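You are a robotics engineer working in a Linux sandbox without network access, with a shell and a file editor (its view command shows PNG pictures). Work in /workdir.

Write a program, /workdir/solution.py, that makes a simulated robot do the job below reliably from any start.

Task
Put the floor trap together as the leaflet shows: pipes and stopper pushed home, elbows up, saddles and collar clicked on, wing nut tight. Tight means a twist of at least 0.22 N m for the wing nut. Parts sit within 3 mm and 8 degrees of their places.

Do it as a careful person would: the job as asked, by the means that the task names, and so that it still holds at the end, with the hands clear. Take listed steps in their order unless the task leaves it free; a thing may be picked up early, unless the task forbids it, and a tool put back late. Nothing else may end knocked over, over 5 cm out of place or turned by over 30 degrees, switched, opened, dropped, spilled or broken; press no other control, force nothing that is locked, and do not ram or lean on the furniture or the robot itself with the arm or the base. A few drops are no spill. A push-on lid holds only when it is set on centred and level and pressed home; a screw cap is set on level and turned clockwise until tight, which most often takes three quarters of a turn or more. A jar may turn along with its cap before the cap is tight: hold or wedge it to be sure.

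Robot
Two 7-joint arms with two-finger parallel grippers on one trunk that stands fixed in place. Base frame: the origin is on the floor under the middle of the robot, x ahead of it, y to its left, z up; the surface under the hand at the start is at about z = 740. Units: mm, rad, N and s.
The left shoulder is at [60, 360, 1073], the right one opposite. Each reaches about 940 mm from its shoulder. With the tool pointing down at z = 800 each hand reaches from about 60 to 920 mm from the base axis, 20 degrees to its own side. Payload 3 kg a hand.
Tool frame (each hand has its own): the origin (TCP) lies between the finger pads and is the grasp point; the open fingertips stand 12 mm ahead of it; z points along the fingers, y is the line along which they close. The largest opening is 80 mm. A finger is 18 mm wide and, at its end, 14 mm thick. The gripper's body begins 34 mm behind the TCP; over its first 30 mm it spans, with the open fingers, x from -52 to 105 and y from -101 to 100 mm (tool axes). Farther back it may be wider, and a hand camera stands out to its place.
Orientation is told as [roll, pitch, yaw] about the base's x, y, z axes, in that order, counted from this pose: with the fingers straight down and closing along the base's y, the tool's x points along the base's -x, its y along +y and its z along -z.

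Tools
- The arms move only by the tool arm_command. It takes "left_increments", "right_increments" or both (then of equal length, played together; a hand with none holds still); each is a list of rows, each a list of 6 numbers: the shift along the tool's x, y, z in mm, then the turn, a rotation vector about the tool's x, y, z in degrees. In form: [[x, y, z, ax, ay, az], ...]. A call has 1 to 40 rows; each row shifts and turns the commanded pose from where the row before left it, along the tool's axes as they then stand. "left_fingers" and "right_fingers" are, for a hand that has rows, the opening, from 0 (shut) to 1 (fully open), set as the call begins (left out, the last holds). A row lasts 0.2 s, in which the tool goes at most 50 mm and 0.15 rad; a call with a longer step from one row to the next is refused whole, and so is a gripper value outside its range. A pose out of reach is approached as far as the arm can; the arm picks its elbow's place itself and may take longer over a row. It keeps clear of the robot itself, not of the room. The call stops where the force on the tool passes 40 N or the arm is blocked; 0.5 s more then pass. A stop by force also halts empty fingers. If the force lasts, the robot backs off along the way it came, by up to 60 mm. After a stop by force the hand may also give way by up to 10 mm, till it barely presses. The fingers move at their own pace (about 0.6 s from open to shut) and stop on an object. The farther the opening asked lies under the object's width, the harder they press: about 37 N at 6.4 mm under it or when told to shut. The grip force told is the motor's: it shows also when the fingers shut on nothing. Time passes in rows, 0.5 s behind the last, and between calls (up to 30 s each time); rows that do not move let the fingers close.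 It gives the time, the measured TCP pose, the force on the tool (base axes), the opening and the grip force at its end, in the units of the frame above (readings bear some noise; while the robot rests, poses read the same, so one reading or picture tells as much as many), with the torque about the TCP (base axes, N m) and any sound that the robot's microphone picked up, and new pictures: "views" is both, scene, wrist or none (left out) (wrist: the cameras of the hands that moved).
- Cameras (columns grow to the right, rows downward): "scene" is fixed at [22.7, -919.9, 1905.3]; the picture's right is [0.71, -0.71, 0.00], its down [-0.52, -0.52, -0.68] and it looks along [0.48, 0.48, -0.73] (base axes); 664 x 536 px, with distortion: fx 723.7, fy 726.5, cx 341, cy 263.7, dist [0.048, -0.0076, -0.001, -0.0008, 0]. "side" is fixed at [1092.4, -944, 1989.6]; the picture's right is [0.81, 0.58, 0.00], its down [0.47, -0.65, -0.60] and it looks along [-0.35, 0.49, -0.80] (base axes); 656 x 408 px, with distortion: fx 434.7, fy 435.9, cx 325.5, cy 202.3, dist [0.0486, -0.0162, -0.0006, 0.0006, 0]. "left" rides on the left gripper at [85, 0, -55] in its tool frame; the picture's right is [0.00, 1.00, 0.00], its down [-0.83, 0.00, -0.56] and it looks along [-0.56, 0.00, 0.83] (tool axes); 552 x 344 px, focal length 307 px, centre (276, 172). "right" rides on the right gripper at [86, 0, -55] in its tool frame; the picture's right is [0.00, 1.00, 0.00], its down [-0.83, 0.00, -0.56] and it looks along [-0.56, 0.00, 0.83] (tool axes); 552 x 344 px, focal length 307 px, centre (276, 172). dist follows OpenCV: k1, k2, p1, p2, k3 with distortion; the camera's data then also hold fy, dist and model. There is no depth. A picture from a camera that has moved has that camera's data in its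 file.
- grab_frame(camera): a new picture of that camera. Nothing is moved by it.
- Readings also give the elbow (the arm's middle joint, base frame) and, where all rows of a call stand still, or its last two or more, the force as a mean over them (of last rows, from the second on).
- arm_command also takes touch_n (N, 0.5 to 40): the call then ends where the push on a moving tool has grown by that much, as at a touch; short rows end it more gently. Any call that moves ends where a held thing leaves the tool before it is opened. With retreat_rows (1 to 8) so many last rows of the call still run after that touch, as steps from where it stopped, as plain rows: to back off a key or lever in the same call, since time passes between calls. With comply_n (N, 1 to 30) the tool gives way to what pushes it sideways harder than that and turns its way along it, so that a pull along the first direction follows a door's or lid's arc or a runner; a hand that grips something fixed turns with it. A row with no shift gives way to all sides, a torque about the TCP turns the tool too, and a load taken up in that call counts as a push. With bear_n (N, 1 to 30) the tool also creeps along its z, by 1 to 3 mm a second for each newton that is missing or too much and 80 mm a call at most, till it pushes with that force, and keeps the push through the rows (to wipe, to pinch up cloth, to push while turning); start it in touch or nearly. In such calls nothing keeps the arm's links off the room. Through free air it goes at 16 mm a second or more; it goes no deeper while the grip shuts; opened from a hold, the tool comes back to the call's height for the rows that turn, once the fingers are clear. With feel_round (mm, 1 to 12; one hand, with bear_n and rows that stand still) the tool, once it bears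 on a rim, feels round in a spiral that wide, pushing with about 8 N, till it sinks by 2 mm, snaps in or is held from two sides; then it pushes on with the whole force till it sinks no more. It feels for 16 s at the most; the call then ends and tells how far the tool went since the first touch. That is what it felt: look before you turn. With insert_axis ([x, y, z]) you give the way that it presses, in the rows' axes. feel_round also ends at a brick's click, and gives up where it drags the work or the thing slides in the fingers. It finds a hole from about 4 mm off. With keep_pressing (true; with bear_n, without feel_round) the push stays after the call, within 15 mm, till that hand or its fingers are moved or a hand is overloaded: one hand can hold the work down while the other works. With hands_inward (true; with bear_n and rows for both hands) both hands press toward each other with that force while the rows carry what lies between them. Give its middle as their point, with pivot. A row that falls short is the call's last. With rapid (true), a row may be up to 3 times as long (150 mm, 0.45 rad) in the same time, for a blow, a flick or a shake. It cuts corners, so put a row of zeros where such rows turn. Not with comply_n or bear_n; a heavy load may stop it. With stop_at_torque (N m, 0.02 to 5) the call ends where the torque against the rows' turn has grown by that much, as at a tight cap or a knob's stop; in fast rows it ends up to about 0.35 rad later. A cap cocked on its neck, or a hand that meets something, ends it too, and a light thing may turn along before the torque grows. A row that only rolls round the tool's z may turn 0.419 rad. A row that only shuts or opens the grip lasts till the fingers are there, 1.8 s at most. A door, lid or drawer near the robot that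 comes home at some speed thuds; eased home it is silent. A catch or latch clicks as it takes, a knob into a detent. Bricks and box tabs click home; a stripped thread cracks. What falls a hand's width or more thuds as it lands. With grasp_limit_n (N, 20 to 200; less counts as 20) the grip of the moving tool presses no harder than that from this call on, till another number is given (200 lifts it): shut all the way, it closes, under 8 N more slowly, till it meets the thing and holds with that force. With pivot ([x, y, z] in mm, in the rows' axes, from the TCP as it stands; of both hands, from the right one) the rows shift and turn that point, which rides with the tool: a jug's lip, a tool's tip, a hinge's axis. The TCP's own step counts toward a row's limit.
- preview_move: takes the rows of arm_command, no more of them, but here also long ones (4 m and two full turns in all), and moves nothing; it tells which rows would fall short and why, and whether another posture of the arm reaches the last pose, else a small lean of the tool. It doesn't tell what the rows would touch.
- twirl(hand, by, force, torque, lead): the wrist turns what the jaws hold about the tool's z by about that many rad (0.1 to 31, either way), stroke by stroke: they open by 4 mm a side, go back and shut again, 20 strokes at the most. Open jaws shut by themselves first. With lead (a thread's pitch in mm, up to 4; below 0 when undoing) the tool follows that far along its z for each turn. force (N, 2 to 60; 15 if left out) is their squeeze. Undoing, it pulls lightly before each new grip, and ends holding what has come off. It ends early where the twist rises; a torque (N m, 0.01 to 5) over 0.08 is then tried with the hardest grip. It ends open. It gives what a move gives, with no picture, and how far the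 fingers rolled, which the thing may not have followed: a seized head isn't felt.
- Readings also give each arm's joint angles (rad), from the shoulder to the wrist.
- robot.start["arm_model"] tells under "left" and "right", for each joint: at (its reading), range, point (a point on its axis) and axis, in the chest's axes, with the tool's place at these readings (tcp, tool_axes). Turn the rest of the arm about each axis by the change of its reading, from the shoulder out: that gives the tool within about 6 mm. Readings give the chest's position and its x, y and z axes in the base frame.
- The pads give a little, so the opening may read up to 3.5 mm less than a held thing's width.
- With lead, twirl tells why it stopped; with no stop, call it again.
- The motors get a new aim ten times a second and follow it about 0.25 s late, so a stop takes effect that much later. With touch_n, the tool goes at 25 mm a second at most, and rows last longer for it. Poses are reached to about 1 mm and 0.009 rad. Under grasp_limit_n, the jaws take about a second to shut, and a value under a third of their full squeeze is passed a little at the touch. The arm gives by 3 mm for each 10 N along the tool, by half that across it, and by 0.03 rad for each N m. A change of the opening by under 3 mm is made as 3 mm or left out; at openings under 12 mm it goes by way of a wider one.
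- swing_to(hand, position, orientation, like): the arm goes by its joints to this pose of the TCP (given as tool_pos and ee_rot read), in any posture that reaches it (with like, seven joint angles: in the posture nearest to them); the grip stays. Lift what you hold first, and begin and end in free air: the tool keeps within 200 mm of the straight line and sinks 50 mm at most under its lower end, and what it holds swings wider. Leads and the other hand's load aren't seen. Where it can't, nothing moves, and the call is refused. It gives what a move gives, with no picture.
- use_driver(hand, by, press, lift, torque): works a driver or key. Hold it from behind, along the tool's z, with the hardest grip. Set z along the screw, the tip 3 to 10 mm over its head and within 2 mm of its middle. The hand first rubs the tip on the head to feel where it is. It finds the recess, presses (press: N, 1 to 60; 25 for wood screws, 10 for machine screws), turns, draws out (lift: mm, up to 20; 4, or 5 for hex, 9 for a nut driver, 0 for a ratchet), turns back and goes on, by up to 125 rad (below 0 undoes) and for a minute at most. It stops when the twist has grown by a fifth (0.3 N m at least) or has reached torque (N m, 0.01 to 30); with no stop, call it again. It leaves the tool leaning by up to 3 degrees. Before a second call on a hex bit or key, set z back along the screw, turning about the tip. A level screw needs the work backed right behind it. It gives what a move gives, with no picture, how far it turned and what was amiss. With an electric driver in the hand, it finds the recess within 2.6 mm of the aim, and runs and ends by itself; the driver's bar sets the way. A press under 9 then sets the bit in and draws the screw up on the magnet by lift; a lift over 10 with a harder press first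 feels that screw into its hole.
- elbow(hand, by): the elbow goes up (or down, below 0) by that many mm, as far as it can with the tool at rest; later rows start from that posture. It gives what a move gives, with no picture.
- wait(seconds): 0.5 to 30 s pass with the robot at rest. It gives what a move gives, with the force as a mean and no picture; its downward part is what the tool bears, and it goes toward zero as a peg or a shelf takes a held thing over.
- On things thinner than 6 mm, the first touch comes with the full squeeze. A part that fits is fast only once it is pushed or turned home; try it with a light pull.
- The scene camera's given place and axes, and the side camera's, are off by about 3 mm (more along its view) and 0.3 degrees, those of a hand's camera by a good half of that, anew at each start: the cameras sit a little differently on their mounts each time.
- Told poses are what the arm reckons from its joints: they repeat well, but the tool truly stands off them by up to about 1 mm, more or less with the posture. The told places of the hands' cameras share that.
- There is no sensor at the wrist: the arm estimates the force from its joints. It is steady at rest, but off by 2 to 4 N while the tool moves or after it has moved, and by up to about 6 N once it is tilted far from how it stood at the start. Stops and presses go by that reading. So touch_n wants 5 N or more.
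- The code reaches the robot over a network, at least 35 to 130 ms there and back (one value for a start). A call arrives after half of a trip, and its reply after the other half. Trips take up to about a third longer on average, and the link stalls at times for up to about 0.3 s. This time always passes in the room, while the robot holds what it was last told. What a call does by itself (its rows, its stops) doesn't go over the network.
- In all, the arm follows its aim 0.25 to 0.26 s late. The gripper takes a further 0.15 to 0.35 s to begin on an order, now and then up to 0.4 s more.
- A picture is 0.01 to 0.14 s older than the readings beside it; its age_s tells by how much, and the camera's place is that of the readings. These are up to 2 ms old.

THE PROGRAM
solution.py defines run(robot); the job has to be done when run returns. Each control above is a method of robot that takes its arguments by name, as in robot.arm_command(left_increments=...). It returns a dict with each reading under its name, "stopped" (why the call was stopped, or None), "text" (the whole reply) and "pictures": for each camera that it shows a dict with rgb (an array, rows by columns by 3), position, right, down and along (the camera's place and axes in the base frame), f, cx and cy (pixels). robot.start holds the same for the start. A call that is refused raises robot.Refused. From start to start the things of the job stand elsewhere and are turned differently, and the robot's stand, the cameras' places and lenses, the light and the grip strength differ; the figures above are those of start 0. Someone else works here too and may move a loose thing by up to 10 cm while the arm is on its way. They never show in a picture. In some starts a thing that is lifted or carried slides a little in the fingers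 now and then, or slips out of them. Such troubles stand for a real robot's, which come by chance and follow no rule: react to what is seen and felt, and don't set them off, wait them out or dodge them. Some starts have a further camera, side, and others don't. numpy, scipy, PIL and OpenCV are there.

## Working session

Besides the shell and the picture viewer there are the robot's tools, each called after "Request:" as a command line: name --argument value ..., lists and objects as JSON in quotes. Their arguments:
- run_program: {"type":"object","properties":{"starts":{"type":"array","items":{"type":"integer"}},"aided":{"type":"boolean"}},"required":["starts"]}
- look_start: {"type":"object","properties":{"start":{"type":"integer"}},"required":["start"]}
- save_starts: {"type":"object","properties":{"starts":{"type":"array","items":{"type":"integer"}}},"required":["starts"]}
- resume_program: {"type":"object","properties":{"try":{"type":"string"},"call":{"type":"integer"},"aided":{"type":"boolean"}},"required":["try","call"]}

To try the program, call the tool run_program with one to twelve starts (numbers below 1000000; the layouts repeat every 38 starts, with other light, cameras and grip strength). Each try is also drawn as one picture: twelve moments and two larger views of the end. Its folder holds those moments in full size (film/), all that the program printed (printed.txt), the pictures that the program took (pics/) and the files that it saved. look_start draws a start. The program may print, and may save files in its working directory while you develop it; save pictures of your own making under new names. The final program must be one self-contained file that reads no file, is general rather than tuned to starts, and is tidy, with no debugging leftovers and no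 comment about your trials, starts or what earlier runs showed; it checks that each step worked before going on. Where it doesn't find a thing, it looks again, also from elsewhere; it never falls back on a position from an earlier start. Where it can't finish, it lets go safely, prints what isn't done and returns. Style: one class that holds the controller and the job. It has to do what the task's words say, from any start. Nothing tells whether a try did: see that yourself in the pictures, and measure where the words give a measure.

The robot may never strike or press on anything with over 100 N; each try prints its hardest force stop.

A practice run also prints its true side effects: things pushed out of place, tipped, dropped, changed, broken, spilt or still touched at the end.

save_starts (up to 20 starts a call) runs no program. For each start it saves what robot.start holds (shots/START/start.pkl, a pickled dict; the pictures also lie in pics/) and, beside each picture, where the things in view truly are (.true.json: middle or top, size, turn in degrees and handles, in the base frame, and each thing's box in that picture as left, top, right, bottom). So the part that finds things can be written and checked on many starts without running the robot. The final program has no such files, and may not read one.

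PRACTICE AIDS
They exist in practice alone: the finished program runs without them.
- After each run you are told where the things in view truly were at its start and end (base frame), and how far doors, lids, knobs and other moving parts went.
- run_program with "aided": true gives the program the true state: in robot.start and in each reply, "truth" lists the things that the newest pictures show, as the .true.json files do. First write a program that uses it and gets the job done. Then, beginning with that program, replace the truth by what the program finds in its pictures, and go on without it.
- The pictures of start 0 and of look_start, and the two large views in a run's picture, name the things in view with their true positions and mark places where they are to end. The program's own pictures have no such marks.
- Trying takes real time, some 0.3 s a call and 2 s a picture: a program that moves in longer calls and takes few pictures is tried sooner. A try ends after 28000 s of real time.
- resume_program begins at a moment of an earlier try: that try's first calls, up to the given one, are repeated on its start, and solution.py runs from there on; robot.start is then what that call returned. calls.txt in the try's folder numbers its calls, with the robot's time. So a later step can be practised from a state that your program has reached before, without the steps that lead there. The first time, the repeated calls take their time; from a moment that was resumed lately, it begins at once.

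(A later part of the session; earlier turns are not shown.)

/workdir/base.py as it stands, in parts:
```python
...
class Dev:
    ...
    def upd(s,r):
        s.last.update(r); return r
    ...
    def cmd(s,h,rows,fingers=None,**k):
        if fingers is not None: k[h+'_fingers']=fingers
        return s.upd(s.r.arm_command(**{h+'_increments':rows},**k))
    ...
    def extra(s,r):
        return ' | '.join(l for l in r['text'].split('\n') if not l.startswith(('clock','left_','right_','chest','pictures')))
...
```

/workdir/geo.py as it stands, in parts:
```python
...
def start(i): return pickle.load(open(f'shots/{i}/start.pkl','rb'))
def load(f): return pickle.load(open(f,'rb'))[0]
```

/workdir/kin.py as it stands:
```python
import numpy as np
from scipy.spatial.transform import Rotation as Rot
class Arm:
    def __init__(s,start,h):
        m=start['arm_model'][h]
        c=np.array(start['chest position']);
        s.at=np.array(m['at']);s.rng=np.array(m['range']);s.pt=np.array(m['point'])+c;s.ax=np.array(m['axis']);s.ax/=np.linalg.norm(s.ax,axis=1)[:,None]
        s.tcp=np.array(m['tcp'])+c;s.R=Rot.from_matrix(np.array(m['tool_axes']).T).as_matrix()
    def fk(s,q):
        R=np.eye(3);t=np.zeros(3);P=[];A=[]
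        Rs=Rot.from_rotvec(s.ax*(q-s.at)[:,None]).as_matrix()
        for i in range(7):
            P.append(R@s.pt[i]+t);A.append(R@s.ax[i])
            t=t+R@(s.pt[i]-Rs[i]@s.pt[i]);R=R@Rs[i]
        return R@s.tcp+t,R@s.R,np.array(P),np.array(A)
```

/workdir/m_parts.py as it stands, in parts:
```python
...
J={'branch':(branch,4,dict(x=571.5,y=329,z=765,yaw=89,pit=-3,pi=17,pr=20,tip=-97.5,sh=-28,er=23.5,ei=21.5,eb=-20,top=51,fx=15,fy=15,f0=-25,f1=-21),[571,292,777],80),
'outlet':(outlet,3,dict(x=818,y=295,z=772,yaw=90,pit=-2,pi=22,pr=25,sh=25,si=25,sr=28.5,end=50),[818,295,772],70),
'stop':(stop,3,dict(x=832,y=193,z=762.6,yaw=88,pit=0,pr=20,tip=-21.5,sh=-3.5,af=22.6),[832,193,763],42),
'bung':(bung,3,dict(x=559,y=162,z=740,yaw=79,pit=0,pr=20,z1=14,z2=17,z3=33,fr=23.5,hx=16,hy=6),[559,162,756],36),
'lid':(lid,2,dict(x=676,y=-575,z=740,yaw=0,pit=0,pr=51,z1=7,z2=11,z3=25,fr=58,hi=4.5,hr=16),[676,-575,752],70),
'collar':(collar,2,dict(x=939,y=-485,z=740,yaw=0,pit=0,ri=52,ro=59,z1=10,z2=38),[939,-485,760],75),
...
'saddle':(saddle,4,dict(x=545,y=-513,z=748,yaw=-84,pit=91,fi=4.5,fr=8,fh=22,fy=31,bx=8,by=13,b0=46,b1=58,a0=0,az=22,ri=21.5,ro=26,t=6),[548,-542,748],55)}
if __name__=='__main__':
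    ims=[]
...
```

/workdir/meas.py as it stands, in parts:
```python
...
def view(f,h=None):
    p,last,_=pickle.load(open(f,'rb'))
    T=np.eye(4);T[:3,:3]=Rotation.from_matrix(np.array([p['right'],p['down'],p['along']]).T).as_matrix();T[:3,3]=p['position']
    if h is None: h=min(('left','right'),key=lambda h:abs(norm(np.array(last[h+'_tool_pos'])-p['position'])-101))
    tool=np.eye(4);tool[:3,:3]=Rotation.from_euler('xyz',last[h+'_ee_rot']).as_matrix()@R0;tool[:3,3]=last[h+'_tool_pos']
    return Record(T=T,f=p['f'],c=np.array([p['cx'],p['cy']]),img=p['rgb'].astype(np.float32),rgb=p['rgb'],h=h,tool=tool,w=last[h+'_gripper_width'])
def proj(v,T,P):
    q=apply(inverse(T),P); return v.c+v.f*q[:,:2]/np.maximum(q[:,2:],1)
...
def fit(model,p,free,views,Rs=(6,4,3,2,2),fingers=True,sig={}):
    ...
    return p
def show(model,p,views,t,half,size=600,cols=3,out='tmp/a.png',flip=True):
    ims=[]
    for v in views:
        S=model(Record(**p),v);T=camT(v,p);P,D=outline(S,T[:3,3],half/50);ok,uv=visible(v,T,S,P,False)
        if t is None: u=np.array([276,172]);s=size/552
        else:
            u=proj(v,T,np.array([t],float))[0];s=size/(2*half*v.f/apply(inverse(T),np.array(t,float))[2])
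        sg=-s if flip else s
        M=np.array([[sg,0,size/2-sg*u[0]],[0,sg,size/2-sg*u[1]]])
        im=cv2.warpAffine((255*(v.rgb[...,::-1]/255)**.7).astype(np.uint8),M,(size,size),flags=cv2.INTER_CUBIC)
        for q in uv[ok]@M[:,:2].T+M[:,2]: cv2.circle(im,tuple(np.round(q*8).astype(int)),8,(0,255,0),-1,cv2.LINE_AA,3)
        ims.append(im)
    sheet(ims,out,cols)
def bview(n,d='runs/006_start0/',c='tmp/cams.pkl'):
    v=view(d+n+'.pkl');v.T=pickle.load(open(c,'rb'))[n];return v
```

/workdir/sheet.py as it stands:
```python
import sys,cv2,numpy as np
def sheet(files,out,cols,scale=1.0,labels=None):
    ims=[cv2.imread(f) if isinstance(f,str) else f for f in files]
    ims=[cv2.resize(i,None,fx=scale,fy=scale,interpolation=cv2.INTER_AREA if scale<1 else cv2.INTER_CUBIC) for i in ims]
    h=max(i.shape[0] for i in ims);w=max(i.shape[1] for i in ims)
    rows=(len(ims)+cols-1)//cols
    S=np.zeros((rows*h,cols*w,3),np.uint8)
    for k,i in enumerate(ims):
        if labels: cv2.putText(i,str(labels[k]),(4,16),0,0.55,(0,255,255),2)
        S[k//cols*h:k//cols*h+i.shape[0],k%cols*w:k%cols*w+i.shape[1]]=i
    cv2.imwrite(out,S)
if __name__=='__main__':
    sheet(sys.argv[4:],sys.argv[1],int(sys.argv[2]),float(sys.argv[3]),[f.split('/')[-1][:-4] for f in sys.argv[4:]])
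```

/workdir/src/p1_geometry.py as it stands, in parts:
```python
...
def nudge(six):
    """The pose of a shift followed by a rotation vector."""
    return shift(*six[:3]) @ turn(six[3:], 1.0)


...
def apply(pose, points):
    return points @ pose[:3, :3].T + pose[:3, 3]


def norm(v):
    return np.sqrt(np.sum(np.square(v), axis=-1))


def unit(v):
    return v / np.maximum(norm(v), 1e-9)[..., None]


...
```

Request:
run_program --starts '[0]'

```text
start 0: the program ran to its end; ended at 34 s after 29 calls; force stops 0; side effects: none; picture: runs/007_start0/film.png
truly, at the start (base frame, mm): test bung middle [559.0, 162.0, 756.0], turned 79.0 degrees; test bung middle [852.0, 9.0, 756.0], turned -167.0 degrees; test bung middle [668.0, 167.0, 756.0], turned -107.0 degrees; siphon baffle middle [782.0, -355.0, 787.0], turned -90.0 degrees; sealing lid middle [676.0, -575.0, 752.0], turned 77.0 degrees; inlet branch middle [571.0, 292.0, 777.0], turned 179.0 degrees; pipe saddle middle [548.0, -542.0, 748.0], turned -84.0 degrees; inlet branch middle [653.0, 303.0, 777.0], turned 173.0 degrees; pipe saddle middle [807.0, -554.0, 748.0], turned 20.0 degrees; inlet branch middle [730.0, 283.0, 777.0], turned -178.0 degrees; pipe saddle middle [860.0, -169.0, 748.0], turned 36.0 degrees; blanking stopper middle [832.0, 193.0, 763.0], turned 178.0 degrees; outlet pipe middle [818.0, 295.0, 772.0], turned -180.0 degrees; riser collar middle [939.0, -485.0, 759.0], turned 171.0 degrees; wing nut middle [564.0, -389.0, 750.0], turned 14.0 degrees
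truly, at the end (base frame, mm): test bung middle [559.0, 162.0, 756.0], turned 79.0 degrees; test bung middle [852.0, 9.0, 756.0], turned -167.0 degrees; test bung middle [668.0, 167.0, 756.0], turned -107.0 degrees; siphon baffle middle [782.0, -355.0, 787.0], turned -90.0 degrees; sealing lid middle [676.0, -575.0, 752.0], turned 77.0 degrees; inlet branch middle [571.0, 292.0, 777.0], turned 179.0 degrees; pipe saddle middle [548.0, -542.0, 748.0], turned -84.0 degrees; inlet branch middle [653.0, 303.0, 777.0], turned 173.0 degrees; pipe saddle middle [807.0, -554.0, 748.0], turned 20.0 degrees; inlet branch middle [730.0, 283.0, 777.0], turned -178.0 degrees; pipe saddle middle [860.0, -169.0, 748.0], turned 36.0 degrees; blanking stopper middle [832.0, 193.0, 763.0], turned 178.0 degrees; outlet pipe middle [818.0, 295.0, 772.0], turned -180.0 degrees; riser collar middle [939.0, -485.0, 759.0], turned 171.0 degrees; wing nut middle [564.0, -389.0, 750.0], turned 14.0 degrees
r t2.0 [ 519.4 -119.9  950.3] [-0.11  0.    0.06] F [-1.2  0.5 -1.1] T [-0.19 -0.03  0.01] w 80.0 0.1 err 0.7  right joints allow a turn about the tool's z of: [1.571, -4.189]
l t5.2 [ 520.   400.5 1099.8] [  0.17 -19.94 -90.07] F [-1.5 -1.1 -1.1] T [ 0.25 -0.23  0.01] w 80.0 0.1 err 0.5  left joints allow a turn about the tool's z of: [1.745, -4.014]
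l t6.9 [ 520.5  235.7 1100.4] [ -0.46 -55.92 -89.44] F [-2.5 -0.3  0.6] T [0.34 0.03 0.32] w 80.0 0.1 err 0.7  left joints allow a turn about the tool's z of: [1.571, -4.189]
r t7.7 [ 519.7 -119.9  950.2] [0.   0.   0.06] F [-0.4  0.4 -1.8] T [-0.21 -0.01  0.08] w 80.0 0.0 err 0.4  right joints allow a turn about the tool's z of: [1.571, -4.189]
r t11.7 [ 520.  -119.6  950.1] [ 0.23  0.11 90.01] F [ 0.2 -1.2 -1.4] T [0.01 0.04 0.11] w 40.0 0.2 err 0.4  right joints allow a turn about the tool's z of: [3.142, -2.618]
r t16.0 [ 520.2 -119.5  950.2] [  -0.23   -0.11 -179.62] F [ 1.2 -0.3 -1. ] T [-0.05  0.21 -0.06] w 0.0 28.3 err 0.6  right joints allow a turn about the tool's z of: [4.712, -1.047]
l t19.0 [519.4  15.9 991.1] [ -0.4  -55.92 -89.9 ] F [-3.2 -1.2  2.1] T [ 0.47 -0.03  0.36] w 80.0 0.1 err 1.1  left joints allow a turn about the tool's z of: [1.396, -4.189]
r t20.3 [ 520.1 -120.6  950.1] [  0.17   0.17 179.79] F [-1.1 -0.4 -1.4] T [-0.09 -0.14  0.03] w 80.0 0.0 err 0.6  right joints allow a turn about the tool's z of: [4.712, -1.047]
r t24.8 [ 520.6 -120.2  950.3] [ 0.    0.11 89.78] F [-0.9 -0.1 -1.1] T [-0.15 -0.13  0.05] w 80.0 0.0 err 0.7  right joints allow a turn about the tool's z of: [3.142, -2.618]
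r t27.7 [ 520.1 -120.1  950.1] [ 0.    0.11 90.01] F [ 0.   0.2 -1.2] T [-0.13  0.03  0.06] w 0.0 29.2 err 0.2  right joints allow a turn about the tool's z of: [3.142, -2.618]
r t32.4 [ 519.8 -120.2  949.8] [0.29 0.29 0.06] F [ 0.6 -1.  -0.7] T [-0.01  0.11  0.03] w 24.0 0.1 err 0.3  right joints allow a turn about the tool's z of: [1.571, -4.189]
```

```bash
cd /workdir; cat > m_grip.py <<'E'
from meas import *
d='runs/007_start0/'
def gv(k):
    v=view(d+f'g{k}.pkl','left');v.T=v.T@nudge([.38,-.23,1.2,-.06,.07,-.02]);p,R=pickle.load(open(d+f'g{k}.pose','rb'));v.G=np.eye(4);v.G[:3,:3]=R;v.G[:3,3]=p;return v
def plane(k,ax,a0,a1,z0,z1,res,step):
    v=gv(k);A,Zs=np.meshgrid(np.arange(a0,a1,res),np.arange(z0,z1,res));P=np.zeros((*A.shape,3));P[...,ax]=A;P[...,2]=Zs
    uv=proj(v,v.T,apply(v.G,P.reshape(-1,3))).reshape(*A.shape,2).astype(np.float32)
    im=cv2.remap((255*(v.rgb[...,::-1]/255)**.7).astype(np.uint8),uv[...,0],uv[...,1],cv2.INTER_CUBIC)
    for a in range(a0,a1):
        if a%step==0: x=int((a-a0)/res);im[::4,x]=(0,255,0);cv2.putText(im,str(a),(x+2,12),0,.4,(0,0,255),1)
    for z in range(z0,z1):
        if z%step==0: y=int((z-z0)/res);im[y,::4]=(0,255,0);cv2.putText(im,str(z),(2,y-2),0,.4,(0,0,255),1)
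    return im
if __name__=='__main__':
    sheet([plane(0,0,-150,130,-290,30,.5,50),plane(1,1,-140,140,-290,30,.5,50),plane(2,0,-140,140,-290,30,.5,50)],'tmp/a.png',3)
    sheet([plane(3,0,-60,120,-90,20,.2,10),plane(4,1,-90,90,-90,20,.2,10),plane(6,0,-60,120,-90,20,.2,10),plane(5,1,-90,90,-90,20,.2,10)],'tmp/b.png',2)
E
python3 m_grip.py
```

```text
(no output)
```

View /workdir/tmp/a.png

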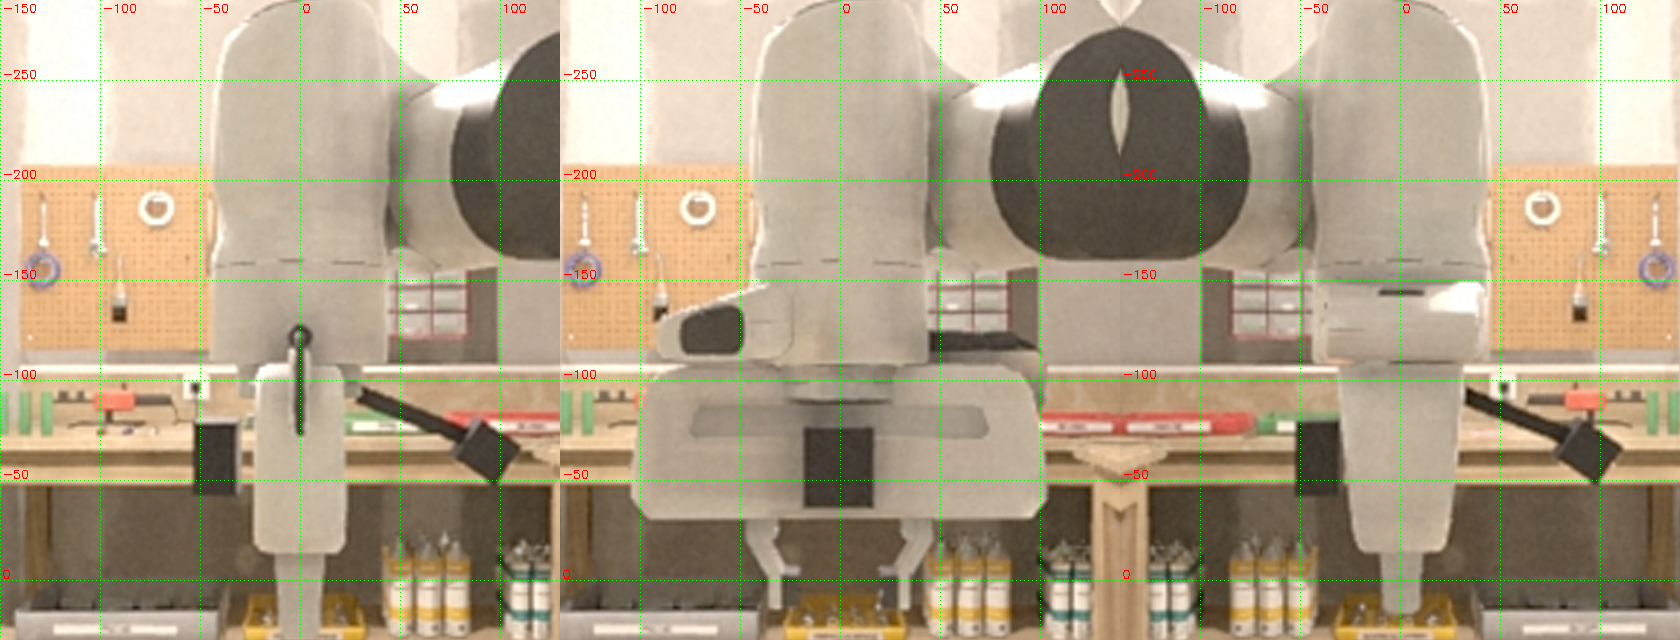

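View /workdir/tmp/b.png

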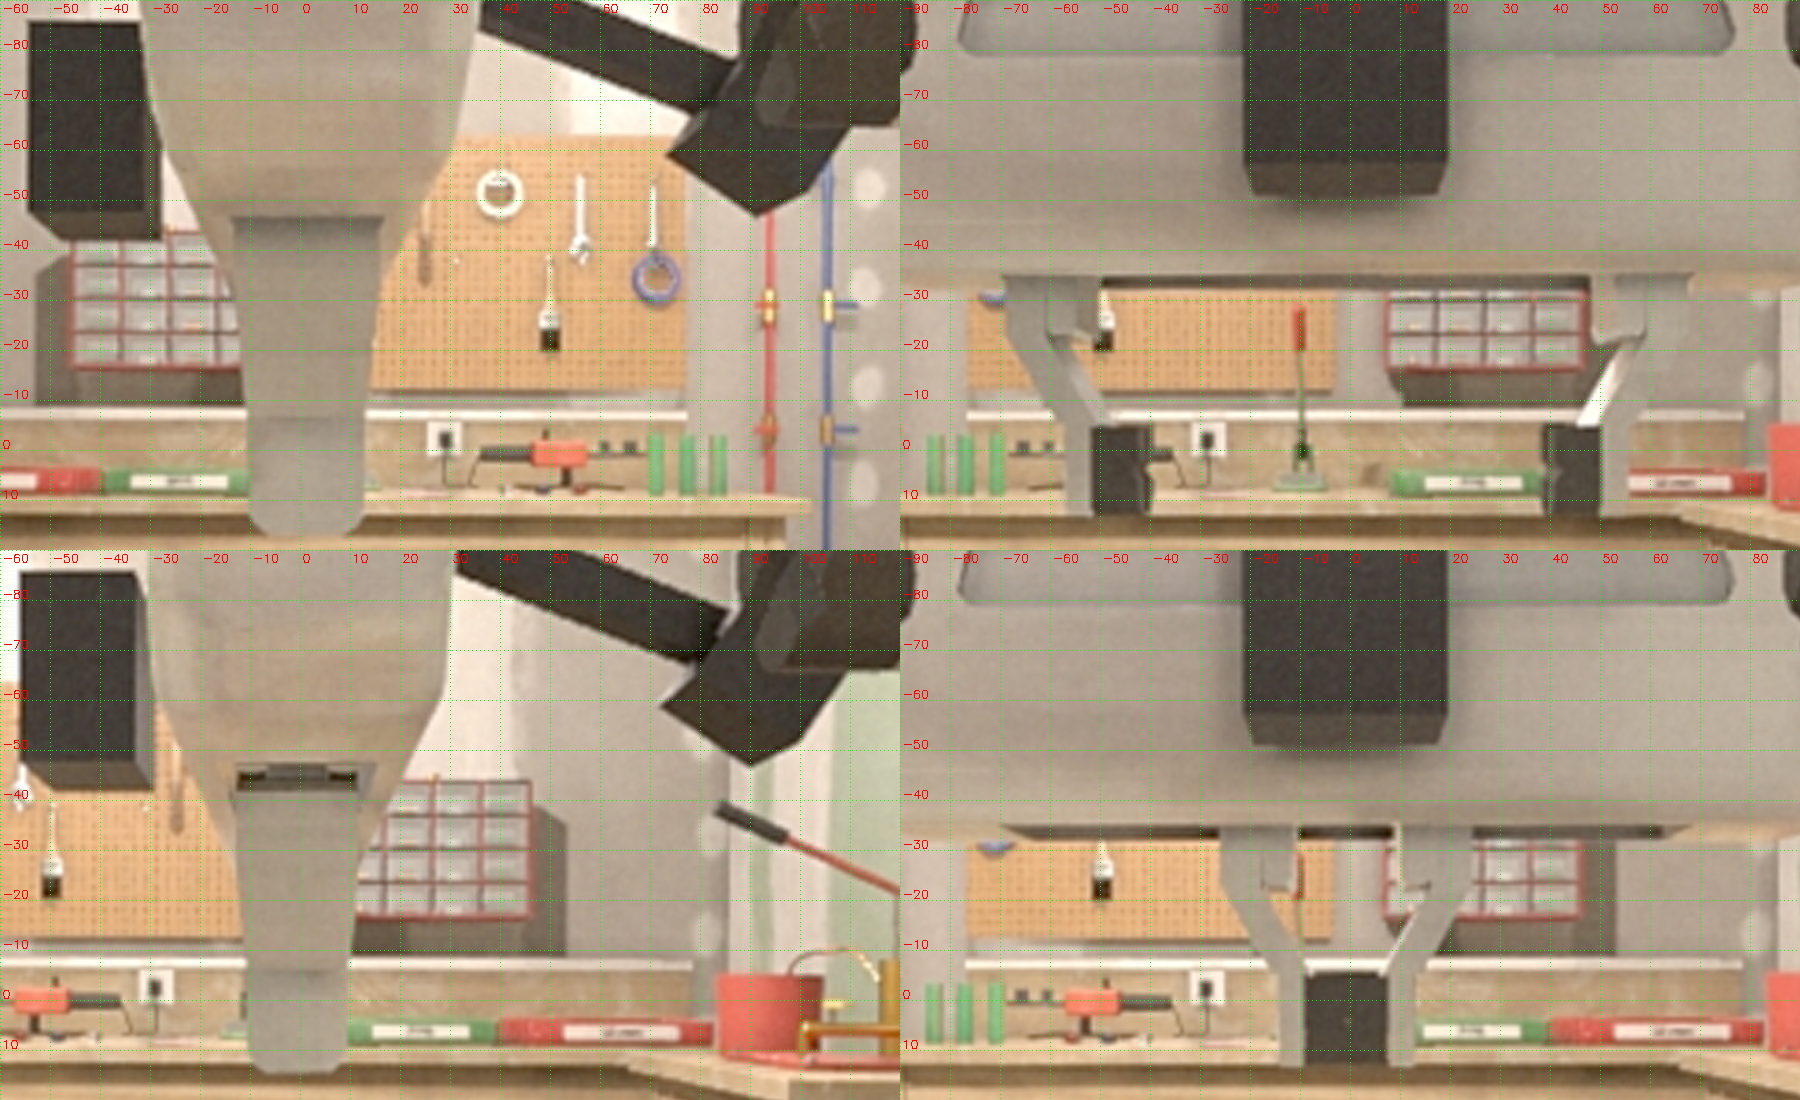

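```bash
cd /workdir; cat > m_x.py <<'E'
from m_parts import *
from kin import Arm
import geo,glob,os
m,k,p,t,h=J['collar'];V=[bview(f'collar{i}') for i in range(2)]
best=None
for x in (937,940,943):
    q=fit(m,{**p,'x':x},['x','y'],V,(6,4));q=fit(m,q,['x','y','z','ri','ro','z1','z2'],V,(4,3,2))
show(m,q,V,t,h,450,2,'tmp/c.png')
ims=[cv2.imread('tmp/c.png')];o=[]
for n in('t10','t8','t0','t7'):
    v=bview(n);res=.15;Xs,Ys=np.meshgrid(np.arange(10,35,res),np.arange(-52,52,res),indexing='ij')
    uv=proj(v,v.T,np.stack([Xs+694.8,Ys-80.17,0*Xs+852.5],-1).reshape(-1,3)).reshape(*Xs.shape,2).astype(np.float32)
    im=cv2.remap((255*(v.rgb[...,::-1]/255)**.7).astype(np.uint8),uv[...,0],uv[...,1],cv2.INTER_CUBIC)
    for x in (17,22,27): im[int((x-10)/res),::5]=(0,255,0)
    for y in (-42,-34,34,42): im[::5,int((y+52)/res)]=(0,255,0)
    o.append(im)
sheet(o,'tmp/d.png',1);sheet([ims[0],'tmp/d.png'],'tmp/a.png',2)
s=geo.start(0);A={h:Arm(s,h) for h in('left','right')}
for f in sorted(glob.glob('runs/006_start0/*.pkl'),key=os.path.getmtime):
    v=view(f);last=pickle.load(open(f,'rb'))[1];q=np.array(last[v.h+'_joint angles']);p,R,P,_=A[v.h].fk(q)
    u=unit(P[4]-P[0]);e=P[3]-P[0];e-=u*(e@u);up=unit(Z-u*u[2])
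    print(f.split('/')[-1][:-4],q,'sw %.0f'%np.degrees(np.arctan2(e@np.cross(up,u),e@up)),'err %.1f'%norm(p-v.tool[:3,3]),end=' | ')
E
python3 m_x.py
```

```text
median res 0.68 x=938.14 y=-484.90
median res 0.35 x=938.24 y=-484.90 z=740.36 ri=51.56 ro=58.77 z1=7.72 z2=37.29
median res 0.63 x=938.19 y=-484.89
median res 0.35 x=938.23 y=-484.90 z=740.37 ri=51.56 ro=58.76 z1=7.74 z2=37.29
median res 0.62 x=938.30 y=-484.89
median res 0.35 x=938.23 y=-484.90 z=740.37 ri=51.56 ro=58.76 z1=7.73 z2=37.29
t0 [ 0.23  0.42  0.21  1.87 -0.11  0.87  0.49] sw -5 err 0.7 | t1 [ 0.51  0.34 -0.14  2.24 -1.1   0.16  1.46] sw 3 err 0.8 | t2 [ 0.62  0.46 -0.04  1.98 -0.81  0.67  1.86] sw 1 err 0.6 | t3 [ 0.39  0.53  0.08  1.67 -0.05  0.94  1.72] sw -2 err 1.1 | t4 [-0.16  0.38  0.51  2.39  0.08 -0.08 -0.44] sw -11 err 0.7 | t5 [-0.33  0.47  0.65  1.98 -0.21  0.69 -0.81] sw -16 err 0.7 | t6 [-0.23  0.62  0.66  1.69 -0.44  0.98 -1.29] sw -21 err 0.8 | t7 [-0.21  0.64  0.73  1.7  -0.69  0.95 -1.81] sw -24 err 1.0 | t8 [-0.31  0.61  0.81  1.83 -0.79  0.76 -2.24] sw -25 err 0.8 | t9 [ 0.2   0.73  0.49  1.42 -0.8   1.41 -0.84] sw -19 err 0.2 | t10 [ 0.18  0.98  0.3   0.93 -0.08  1.67  0.41] sw -14 err 1.4 | saddle0 [-0.43  0.39  0.07  2.31 -0.06  0.45 -0.31] sw -2 err 0.5 | saddle1 [-0.34  0.69  0.06  1.74 -0.19  1.23 -0.18] sw -2 err 0.7 | saddle2 [-0.06  0.33 -0.2   2.4  -0.99  0.4   2.07] sw 4 err 0.3 | saddle3 [ 1.56 -0.62 -2.18  2.56  0.04  0.03 -1.31] sw -30 err 0.9 | nut0 [ 0.12  0.37 -0.12  2.36 -0.73  0.45  2.07] sw 3 err 0.7 | nut1 [-0.14  0.54 -0.09  2.06  0.61  0.95  0.53] sw 3 err 0.7 | nut2 [ 0.1   0.39 -0.03  2.36  1.92  0.09 -2.07] sw 1 err 1.1 | nut3 [-0.03  0.38 -0.02  2.35  0.01  0.41 -0.3 ] sw 0 err 0.8 | lid0 [-0.33  0.46  0.02  2.16  1.93  0.18 -2.2 ] sw -1 err 0.8 | lid1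 [-0.12  0.98 -0.27  1.14  0.09  1.46 -0.35] sw 13 err 0.8 | baffle0 [ 0.15  0.47 -0.12  2.13  0.24  0.11 -0.17] sw 3 err 0.3 | baffle1 [-0.01  0.7  -0.01  1.52  0.    0.93 -1.06] sw 0 err 0.9 | collar0 [-0.06  0.89 -0.12  1.41  0.34  0.42 -0.4 ] sw 5 err 1.5 | collar1 [-0.11  1.21 -0.16  0.49  0.19  1.27 -0.19] sw 9 err 1.0 | branch0 [-1.35 -0.81  1.87  2.63  2.3   0.43 -1.43] sw -44 err 0.4 | branch1 [-2.11 -0.81  2.06  1.84  0.68  1.44 -0.35] sw -40 err 0.8 | branch2 [-1.36 -1.03  1.79  2.38  1.05  0.77  0.74] sw -57 err 0.5 | branch3 [-1.02  0.29  0.96  2.5   0.27  0.39 -1.56] sw 14 err 0.5 | bung0 [-1.37 -0.96  2.11  2.36  2.2   0.29 -1.06] sw -47 err 1.5 | bung1 [-2.03 -0.99  2.18  1.72  0.88  1.41 -0.2 ] sw -43 err 0.6 | bung2 [-2.01 -0.56  2.34  2.24  1.11  0.72 -2.08] sw -22 err 0.3 | stop0 [-2.22 -1.14  2.19  1.44  1.08  0.83 -0.28] sw -48 err 0.9 | stop1 [-2.42 -1.17  2.26  1.17  0.94  1.11 -0.69] sw -45 err 0.8 | stop2 [-2.26 -1.29  2.07  1.18  0.99  1.1   0.58] sw -58 err 0.4 | outlet0 [-2.43 -1.12  2.15  1.28  0.93  1.22 -0.31] sw -49 err 0.4 | outlet1 [-2.5  -0.97  2.31  1.46  0.97  1.01 -1.33] sw -38 err 0.7 | outlet2 [-2.25 -1.25  1.98  1.33  1.01  1.15  0.79] sw -60 err 0.4 | 
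```

View /workdir/tmp/a.png

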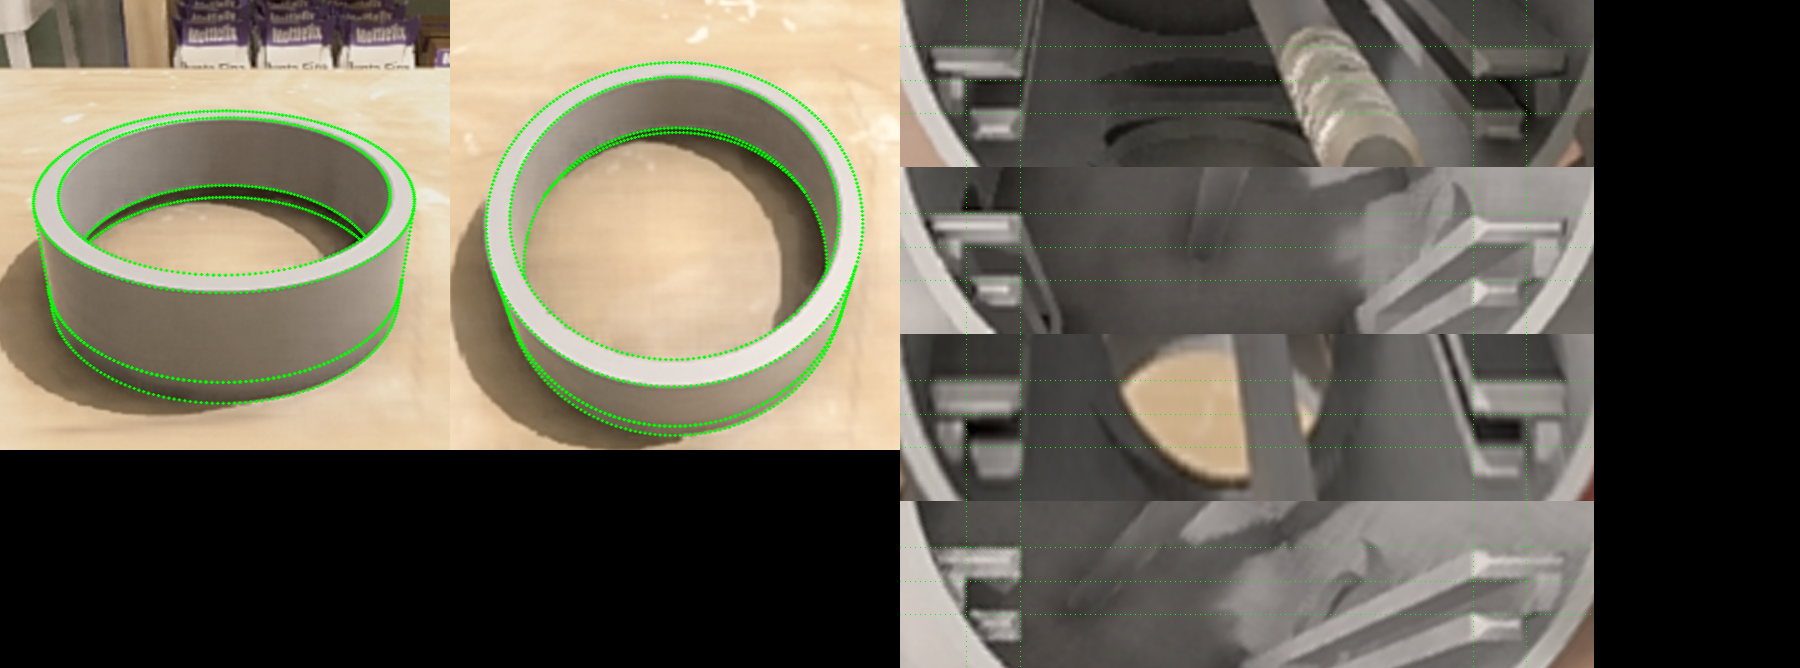

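```bash
cd /workdir; cat base.py > solution.py; cat >> solution.py <<'E'
import os,time
def run(robot):
    d=Dev(robot);h='right'
    print(os.getcwd(),os.path.exists('/workdir/base.py'),os.cpu_count())
    def S(r,tag): print(tag,'t%.1f'%r['clock'],np.array(r[h+'_tool_pos']),np.degrees(r[h+'_ee_rot']),'F',np.array(r[h+'_wrist_force']),'w',r[h+'_gripper_width'],r['stopped'] or '',d.extra(r).split('right joints')[0])
    t=time.time()
    r=d.upd(robot.swing_to(hand=h,position=[620,-430,900],orientation=[0,0,0.5],like=[-.1,.3,0,2,0,.8,-.6]));S(r,'swing');print(r[h+'_joint angles'],time.time()-t)
    for i in range(3): S(d.cmd(h,[[0]*6]),'zero')
    S(d.cmd(h,[[0,0,40,0,0,0]]*2),'down80')
    for i in range(3): S(d.cmd(h,[[0]*6]),'zero')
    for i in range(3): S(d.cmd(h,[[0,0,.5,0,0,0]]),'z.5')
    for i in range(3): S(d.cmd(h,[[0,.5,0,0,0,0]]),'y.5')
    S(d.upd(robot.wait(seconds=2)),'wait')
    S(d.cmd(h,[[0,0,25,0,0,0]]*2,fingers=0),'down50')
    t=time.time()
    S(d.cmd(h,[[0,0,2,0,0,0]]*15,touch_n=6),'touch');print(time.time()-t)
    S(d.cmd(h,[[0]*6]),'zero');S(d.cmd(h,[[0]*6]*3),'zero')
    S(d.cmd(h,[[0,0,2,0,0,0]]),'z2');S(d.cmd(h,[[0,0,2,0,0,0]]),'z2');S(d.cmd(h,[[0]*6]*3),'zero');S(d.cmd(h,[[0,0,2,0,0,0]]),'z2')
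    S(d.cmd(h,[[0,0,-10,0,0,0]]),'z-10')
    S(d.cmd(h,[[0]*6]*10,bear_n=15),'bear15');S(d.cmd(h,[[0]*6]*3),'zero')
    S(d.cmd(h,[[0]*6]*10,bear_n=30),'bear30');S(d.cmd(h,[[0]*6]*3),'zero')
    S(d.cmd(h,[[0,0,1,0,0,0]]*20),'push');S(d.cmd(h,[[0]*6]*3),'zero')
    S(d.cmd(h,[[0,0,-30,0,0,0]]*4),'up')
    t=time.time()
    r=d.upd(robot.swing_to(hand=h,position=[560,-50,1000],orientation=[0,0,3.0],like=[.5,.3,0,2,0,.8,-2.6]));S(r,'swing');print(r[h+'_joint angles'],time.time()-t)
    t=time.time();r=robot.grab_frame(camera=h);print(time.time()-t,[k for k in r if 'left' not in k])
    t=time.time();r=robot.preview_move(right_increments=[[0,0,100,0,0,0],[-400,0,0,0,0,0]]);print(time.time()-t,r)
E
```

```text
(no output)
```

Request:
run_program --starts '[0]'

```text
start 0: the program ran to its end; ended at 38 s after 34 calls; force stops 2, the hardest at 43 N; side effects: none; picture: runs/008_start0/film.png
truly, at the start (base frame, mm): test bung middle [559.0, 162.0, 756.0], turned 79.0 degrees; test bung middle [852.0, 9.0, 756.0], turned -167.0 degrees; test bung middle [668.0, 167.0, 756.0], turned -107.0 degrees; siphon baffle middle [782.0, -355.0, 787.0], turned -90.0 degrees; sealing lid middle [676.0, -575.0, 752.0], turned 77.0 degrees; inlet branch middle [571.0, 292.0, 777.0], turned 179.0 degrees; pipe saddle middle [548.0, -542.0, 748.0], turned -84.0 degrees; inlet branch middle [653.0, 303.0, 777.0], turned 173.0 degrees; pipe saddle middle [807.0, -554.0, 748.0], turned 20.0 degrees; inlet branch middle [730.0, 283.0, 777.0], turned -178.0 degrees; pipe saddle middle [860.0, -169.0, 748.0], turned 36.0 degrees; blanking stopper middle [832.0, 193.0, 763.0], turned 178.0 degrees; outlet pipe middle [818.0, 295.0, 772.0], turned -180.0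 degrees; riser collar middle [939.0, -485.0, 759.0], turned 171.0 degrees; wing nut middle [564.0, -389.0, 750.0], turned 14.0 degrees
truly, at the end (base frame, mm): test bung middle [559.0, 162.0, 756.0], turned 79.0 degrees; test bung middle [852.0, 9.0, 756.0], turned -167.0 degrees; test bung middle [668.0, 167.0, 756.0], turned -107.0 degrees; siphon baffle middle [782.0, -355.0, 787.0], turned -90.0 degrees; sealing lid middle [676.0, -575.0, 752.0], turned 77.0 degrees; inlet branch middle [571.0, 292.0, 777.0], turned 179.0 degrees; pipe saddle middle [548.0, -542.0, 748.0], turned -84.0 degrees; inlet branch middle [653.0, 303.0, 777.0], turned 173.0 degrees; pipe saddle middle [807.0, -554.0, 748.0], turned 20.0 degrees; inlet branch middle [730.0, 283.0, 777.0], turned -178.0 degrees; pipe saddle middle [860.0, -169.0, 748.0], turned 36.0 degrees; blanking stopper middle [832.0, 193.0, 763.0], turned 178.0 degrees; outlet pipe middle [818.0, 295.0, 772.0], turned -180.0 degrees; riser collar middle [939.0, -485.0, 759.0], turned 171.0 degrees; wing nut middle [564.0, -389.0, 750.0], turned 14.0 degrees
.0  
y.5 t10.4 [ 619.3 -429.6  818.9] [-0.11  0.   28.59] F [-0.3 -0.1 -0.3] w 80.0  
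y.5 t11.1 [ 619.3 -429.6  818.9] [-0.11  0.   28.59] F [ 0.  -0.2 -0.2] w 80.0  
y.5 t11.9 [ 619.2 -429.6  818.8] [-0.11  0.   28.59] F [-0.1  0.  -0.4] w 80.0  
wait t14.4 [ 619.3 -429.6  818.8] [-0.11  0.   28.59] F [-0.2 -0.1 -0.3] w 80.0  
down50 t15.9 [ 619.2 -428.7  768.6] [ 0.23 -0.23 28.59] F [-0.8 -0.1 -0.1] w 0.0  
touch t18.8 [ 618.6 -428.9  751.9] [ 0.23 -0.11 28.59] F [ 0.3  0.6 -0.9] w 0.0 stopped in row 11 (right hand): the force on the tool changed by as much as was asked; the commanded pose now lies on the row's line, as far along as the tool got 
1.3838496208190918
zero t19.5 [ 618.7 -429.   751.9] [ 0.23 -0.23 28.59] F [-0.1  1.  -0.4] w 0.0  
zero t20.7 [ 618.7 -429.   751.9] [ 0.23 -0.23 28.59] F [ 0.3  0.7 -0.8] w 0.0  
z2 t21.4 [ 618.7 -429.   751.9] [ 0.11 -0.17 28.53] F [-1.4  0.8  3.3] w 0.0  
z2 t22.2 [ 618.7 -428.9  751.8] [ 0.   -0.06 28.53] F [-3.1  1.   7.8] w 0.0  
zero t23.4 [ 618.7 -428.9  751.8] [ 0.   -0.06 28.53] F [-3.4  0.8  8.1] w 0.0  
z2 t24.1 [ 618.7 -428.9  751.8] [ 0.    0.   28.53] F [-5.5  0.8 12.8] w 0.0  
z-10 t24.9 [ 619.3 -428.9  755.6] [ 0.   -0.11 28.53] F [-0.8 -0.5 -0.6] w 0.0  
bear15 t25.8 [ 618.9 -428.6  751.7] [ 0.    0.   28.53] F [-2.2 -0.4  2. ] w 0.0 stopped in row 2 (right hand): the force on the tool passed its limit at 40 N (the readings are from after the stop); the commanded pose is now the measured one 
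zero t27.0 [ 619.2 -428.8  751.7] [ 0.   -0.11 28.53] F [-1.4 -0.6  0.8] w 0.0  
bear30 t29.6 [ 619.2 -428.8  751.7] [-0.11  0.   28.53] F [-12.9   0.5  29.5] w 0.0  
zero t30.7 [ 619.2 -428.8  751.7] [-0.11  0.   28.53] F [-12.9   0.3  29.4] w 0.0  
push t32.2 [ 620.  -429.7  751.9] [ 0.    0.   28.53] F [-1.3 -0.8  5. ] w 0.0 stopped in row 5 (right hand): the force on the tool passed its limit at 43 N (the readings are from after the stop); the commanded pose is now the measured one 
zero t33.4 [ 620.  -429.7  751.9] [-0.11 -0.11 28.53] F [-0.7 -1.6  4.5] w 0.0  
up t34.8 [ 619.5 -428.8  870.7] [ 0.   -0.11 28.53] F [-0.6  0.1 -4. ] w 0.0  
swing t37.9 [ 559.7  -49.7 1000. ] [  0.11   0.   171.83] F [-0.8 -1.  -2.2] w 0.0  stops so far: 2, the hardest at 43 N
[0.593, 0.194, -0.038, 2.009, 0.007, 0.941, -2.447] 1.2359309196472168
0.5353028774261475 ['stopped', 'text', 'taken', 'pictures']
0.07082438468933105 {'stopped': None, 'text': 'every row is in reach', 'every row is in reach': '', 'pictures': {}}
```

```bash
cd /workdir; head -16 runs/008_start0/printed.txt | cut -c1-170
```

```text
/workdir/runs/008_start0 True 2
swing t1.8 [ 620.3 -430.2  899.8] [ 0.    0.11 28.59] F [-0.4  0.2 -2.2] w 80.0  
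[-0.072, 0.291, -0.054, 2.164, 0.023, 0.686, -0.639] 0.7873625755310059
zero t2.5 [ 620.2 -430.3  900. ] [-0.11  0.   28.48] F [-0.5  0.6 -2.7] w 80.0  
zero t3.3 [ 620.2 -430.4  900. ] [-0.11  0.   28.48] F [-0.3  0.7 -2.8] w 80.0  
zero t4.1 [ 620.2 -430.4  900. ] [-0.11  0.   28.48] F [-0.5  0.7 -2.6] w 80.0  
down80 t5.0 [ 620.3 -429.9  820.1] [-0.11  0.11 28.59] F [-1.   0.   0.5] w 80.0  
zero t5.8 [ 620.2 -430.1  820. ] [-0.11  0.   28.59] F [-0.4 -0.5 -0.7] w 80.0  
zero t6.5 [ 620.3 -430.1  820. ] [-0.11  0.   28.59] F [-0.4 -0.5 -0.5] w 80.0  
zero t7.3 [ 620.2 -430.1  820. ] [-0.11  0.   28.59] F [-0.4 -0.3 -0.6] w 80.0  
z.5 t8.1 [ 620.3 -430.1  820. ] [-0.11  0.   28.59] F [-0.3 -0.6 -0.6] w 80.0  
z.5 t8.8 [ 620.3 -430.2  818.7] [-0.11  0.11 28.59] F [-0.1 -0.2 -1. ] w 80.0  
z.5 t9.6 [ 620.4 -430.2  818.8] [-0.11  0.   28.59] F [-0.2 -0.2 -1. ] w 80.0  
y.5 t10.4 [ 619.3 -429.6  818.9] [-0.11  0.   28.59] F [-0.3 -0.1 -0.3] w 80.0  
y.5 t11.1 [ 619.3 -429.6  818.9] [-0.11  0.   28.59] F [ 0.  -0.2 -0.2] w 80.0  
y.5 t11.9 [ 619.2 -429.6  818.8] [-0.11  0.   28.59] F [-0.1  0.  -0.4] w 80.0  
```

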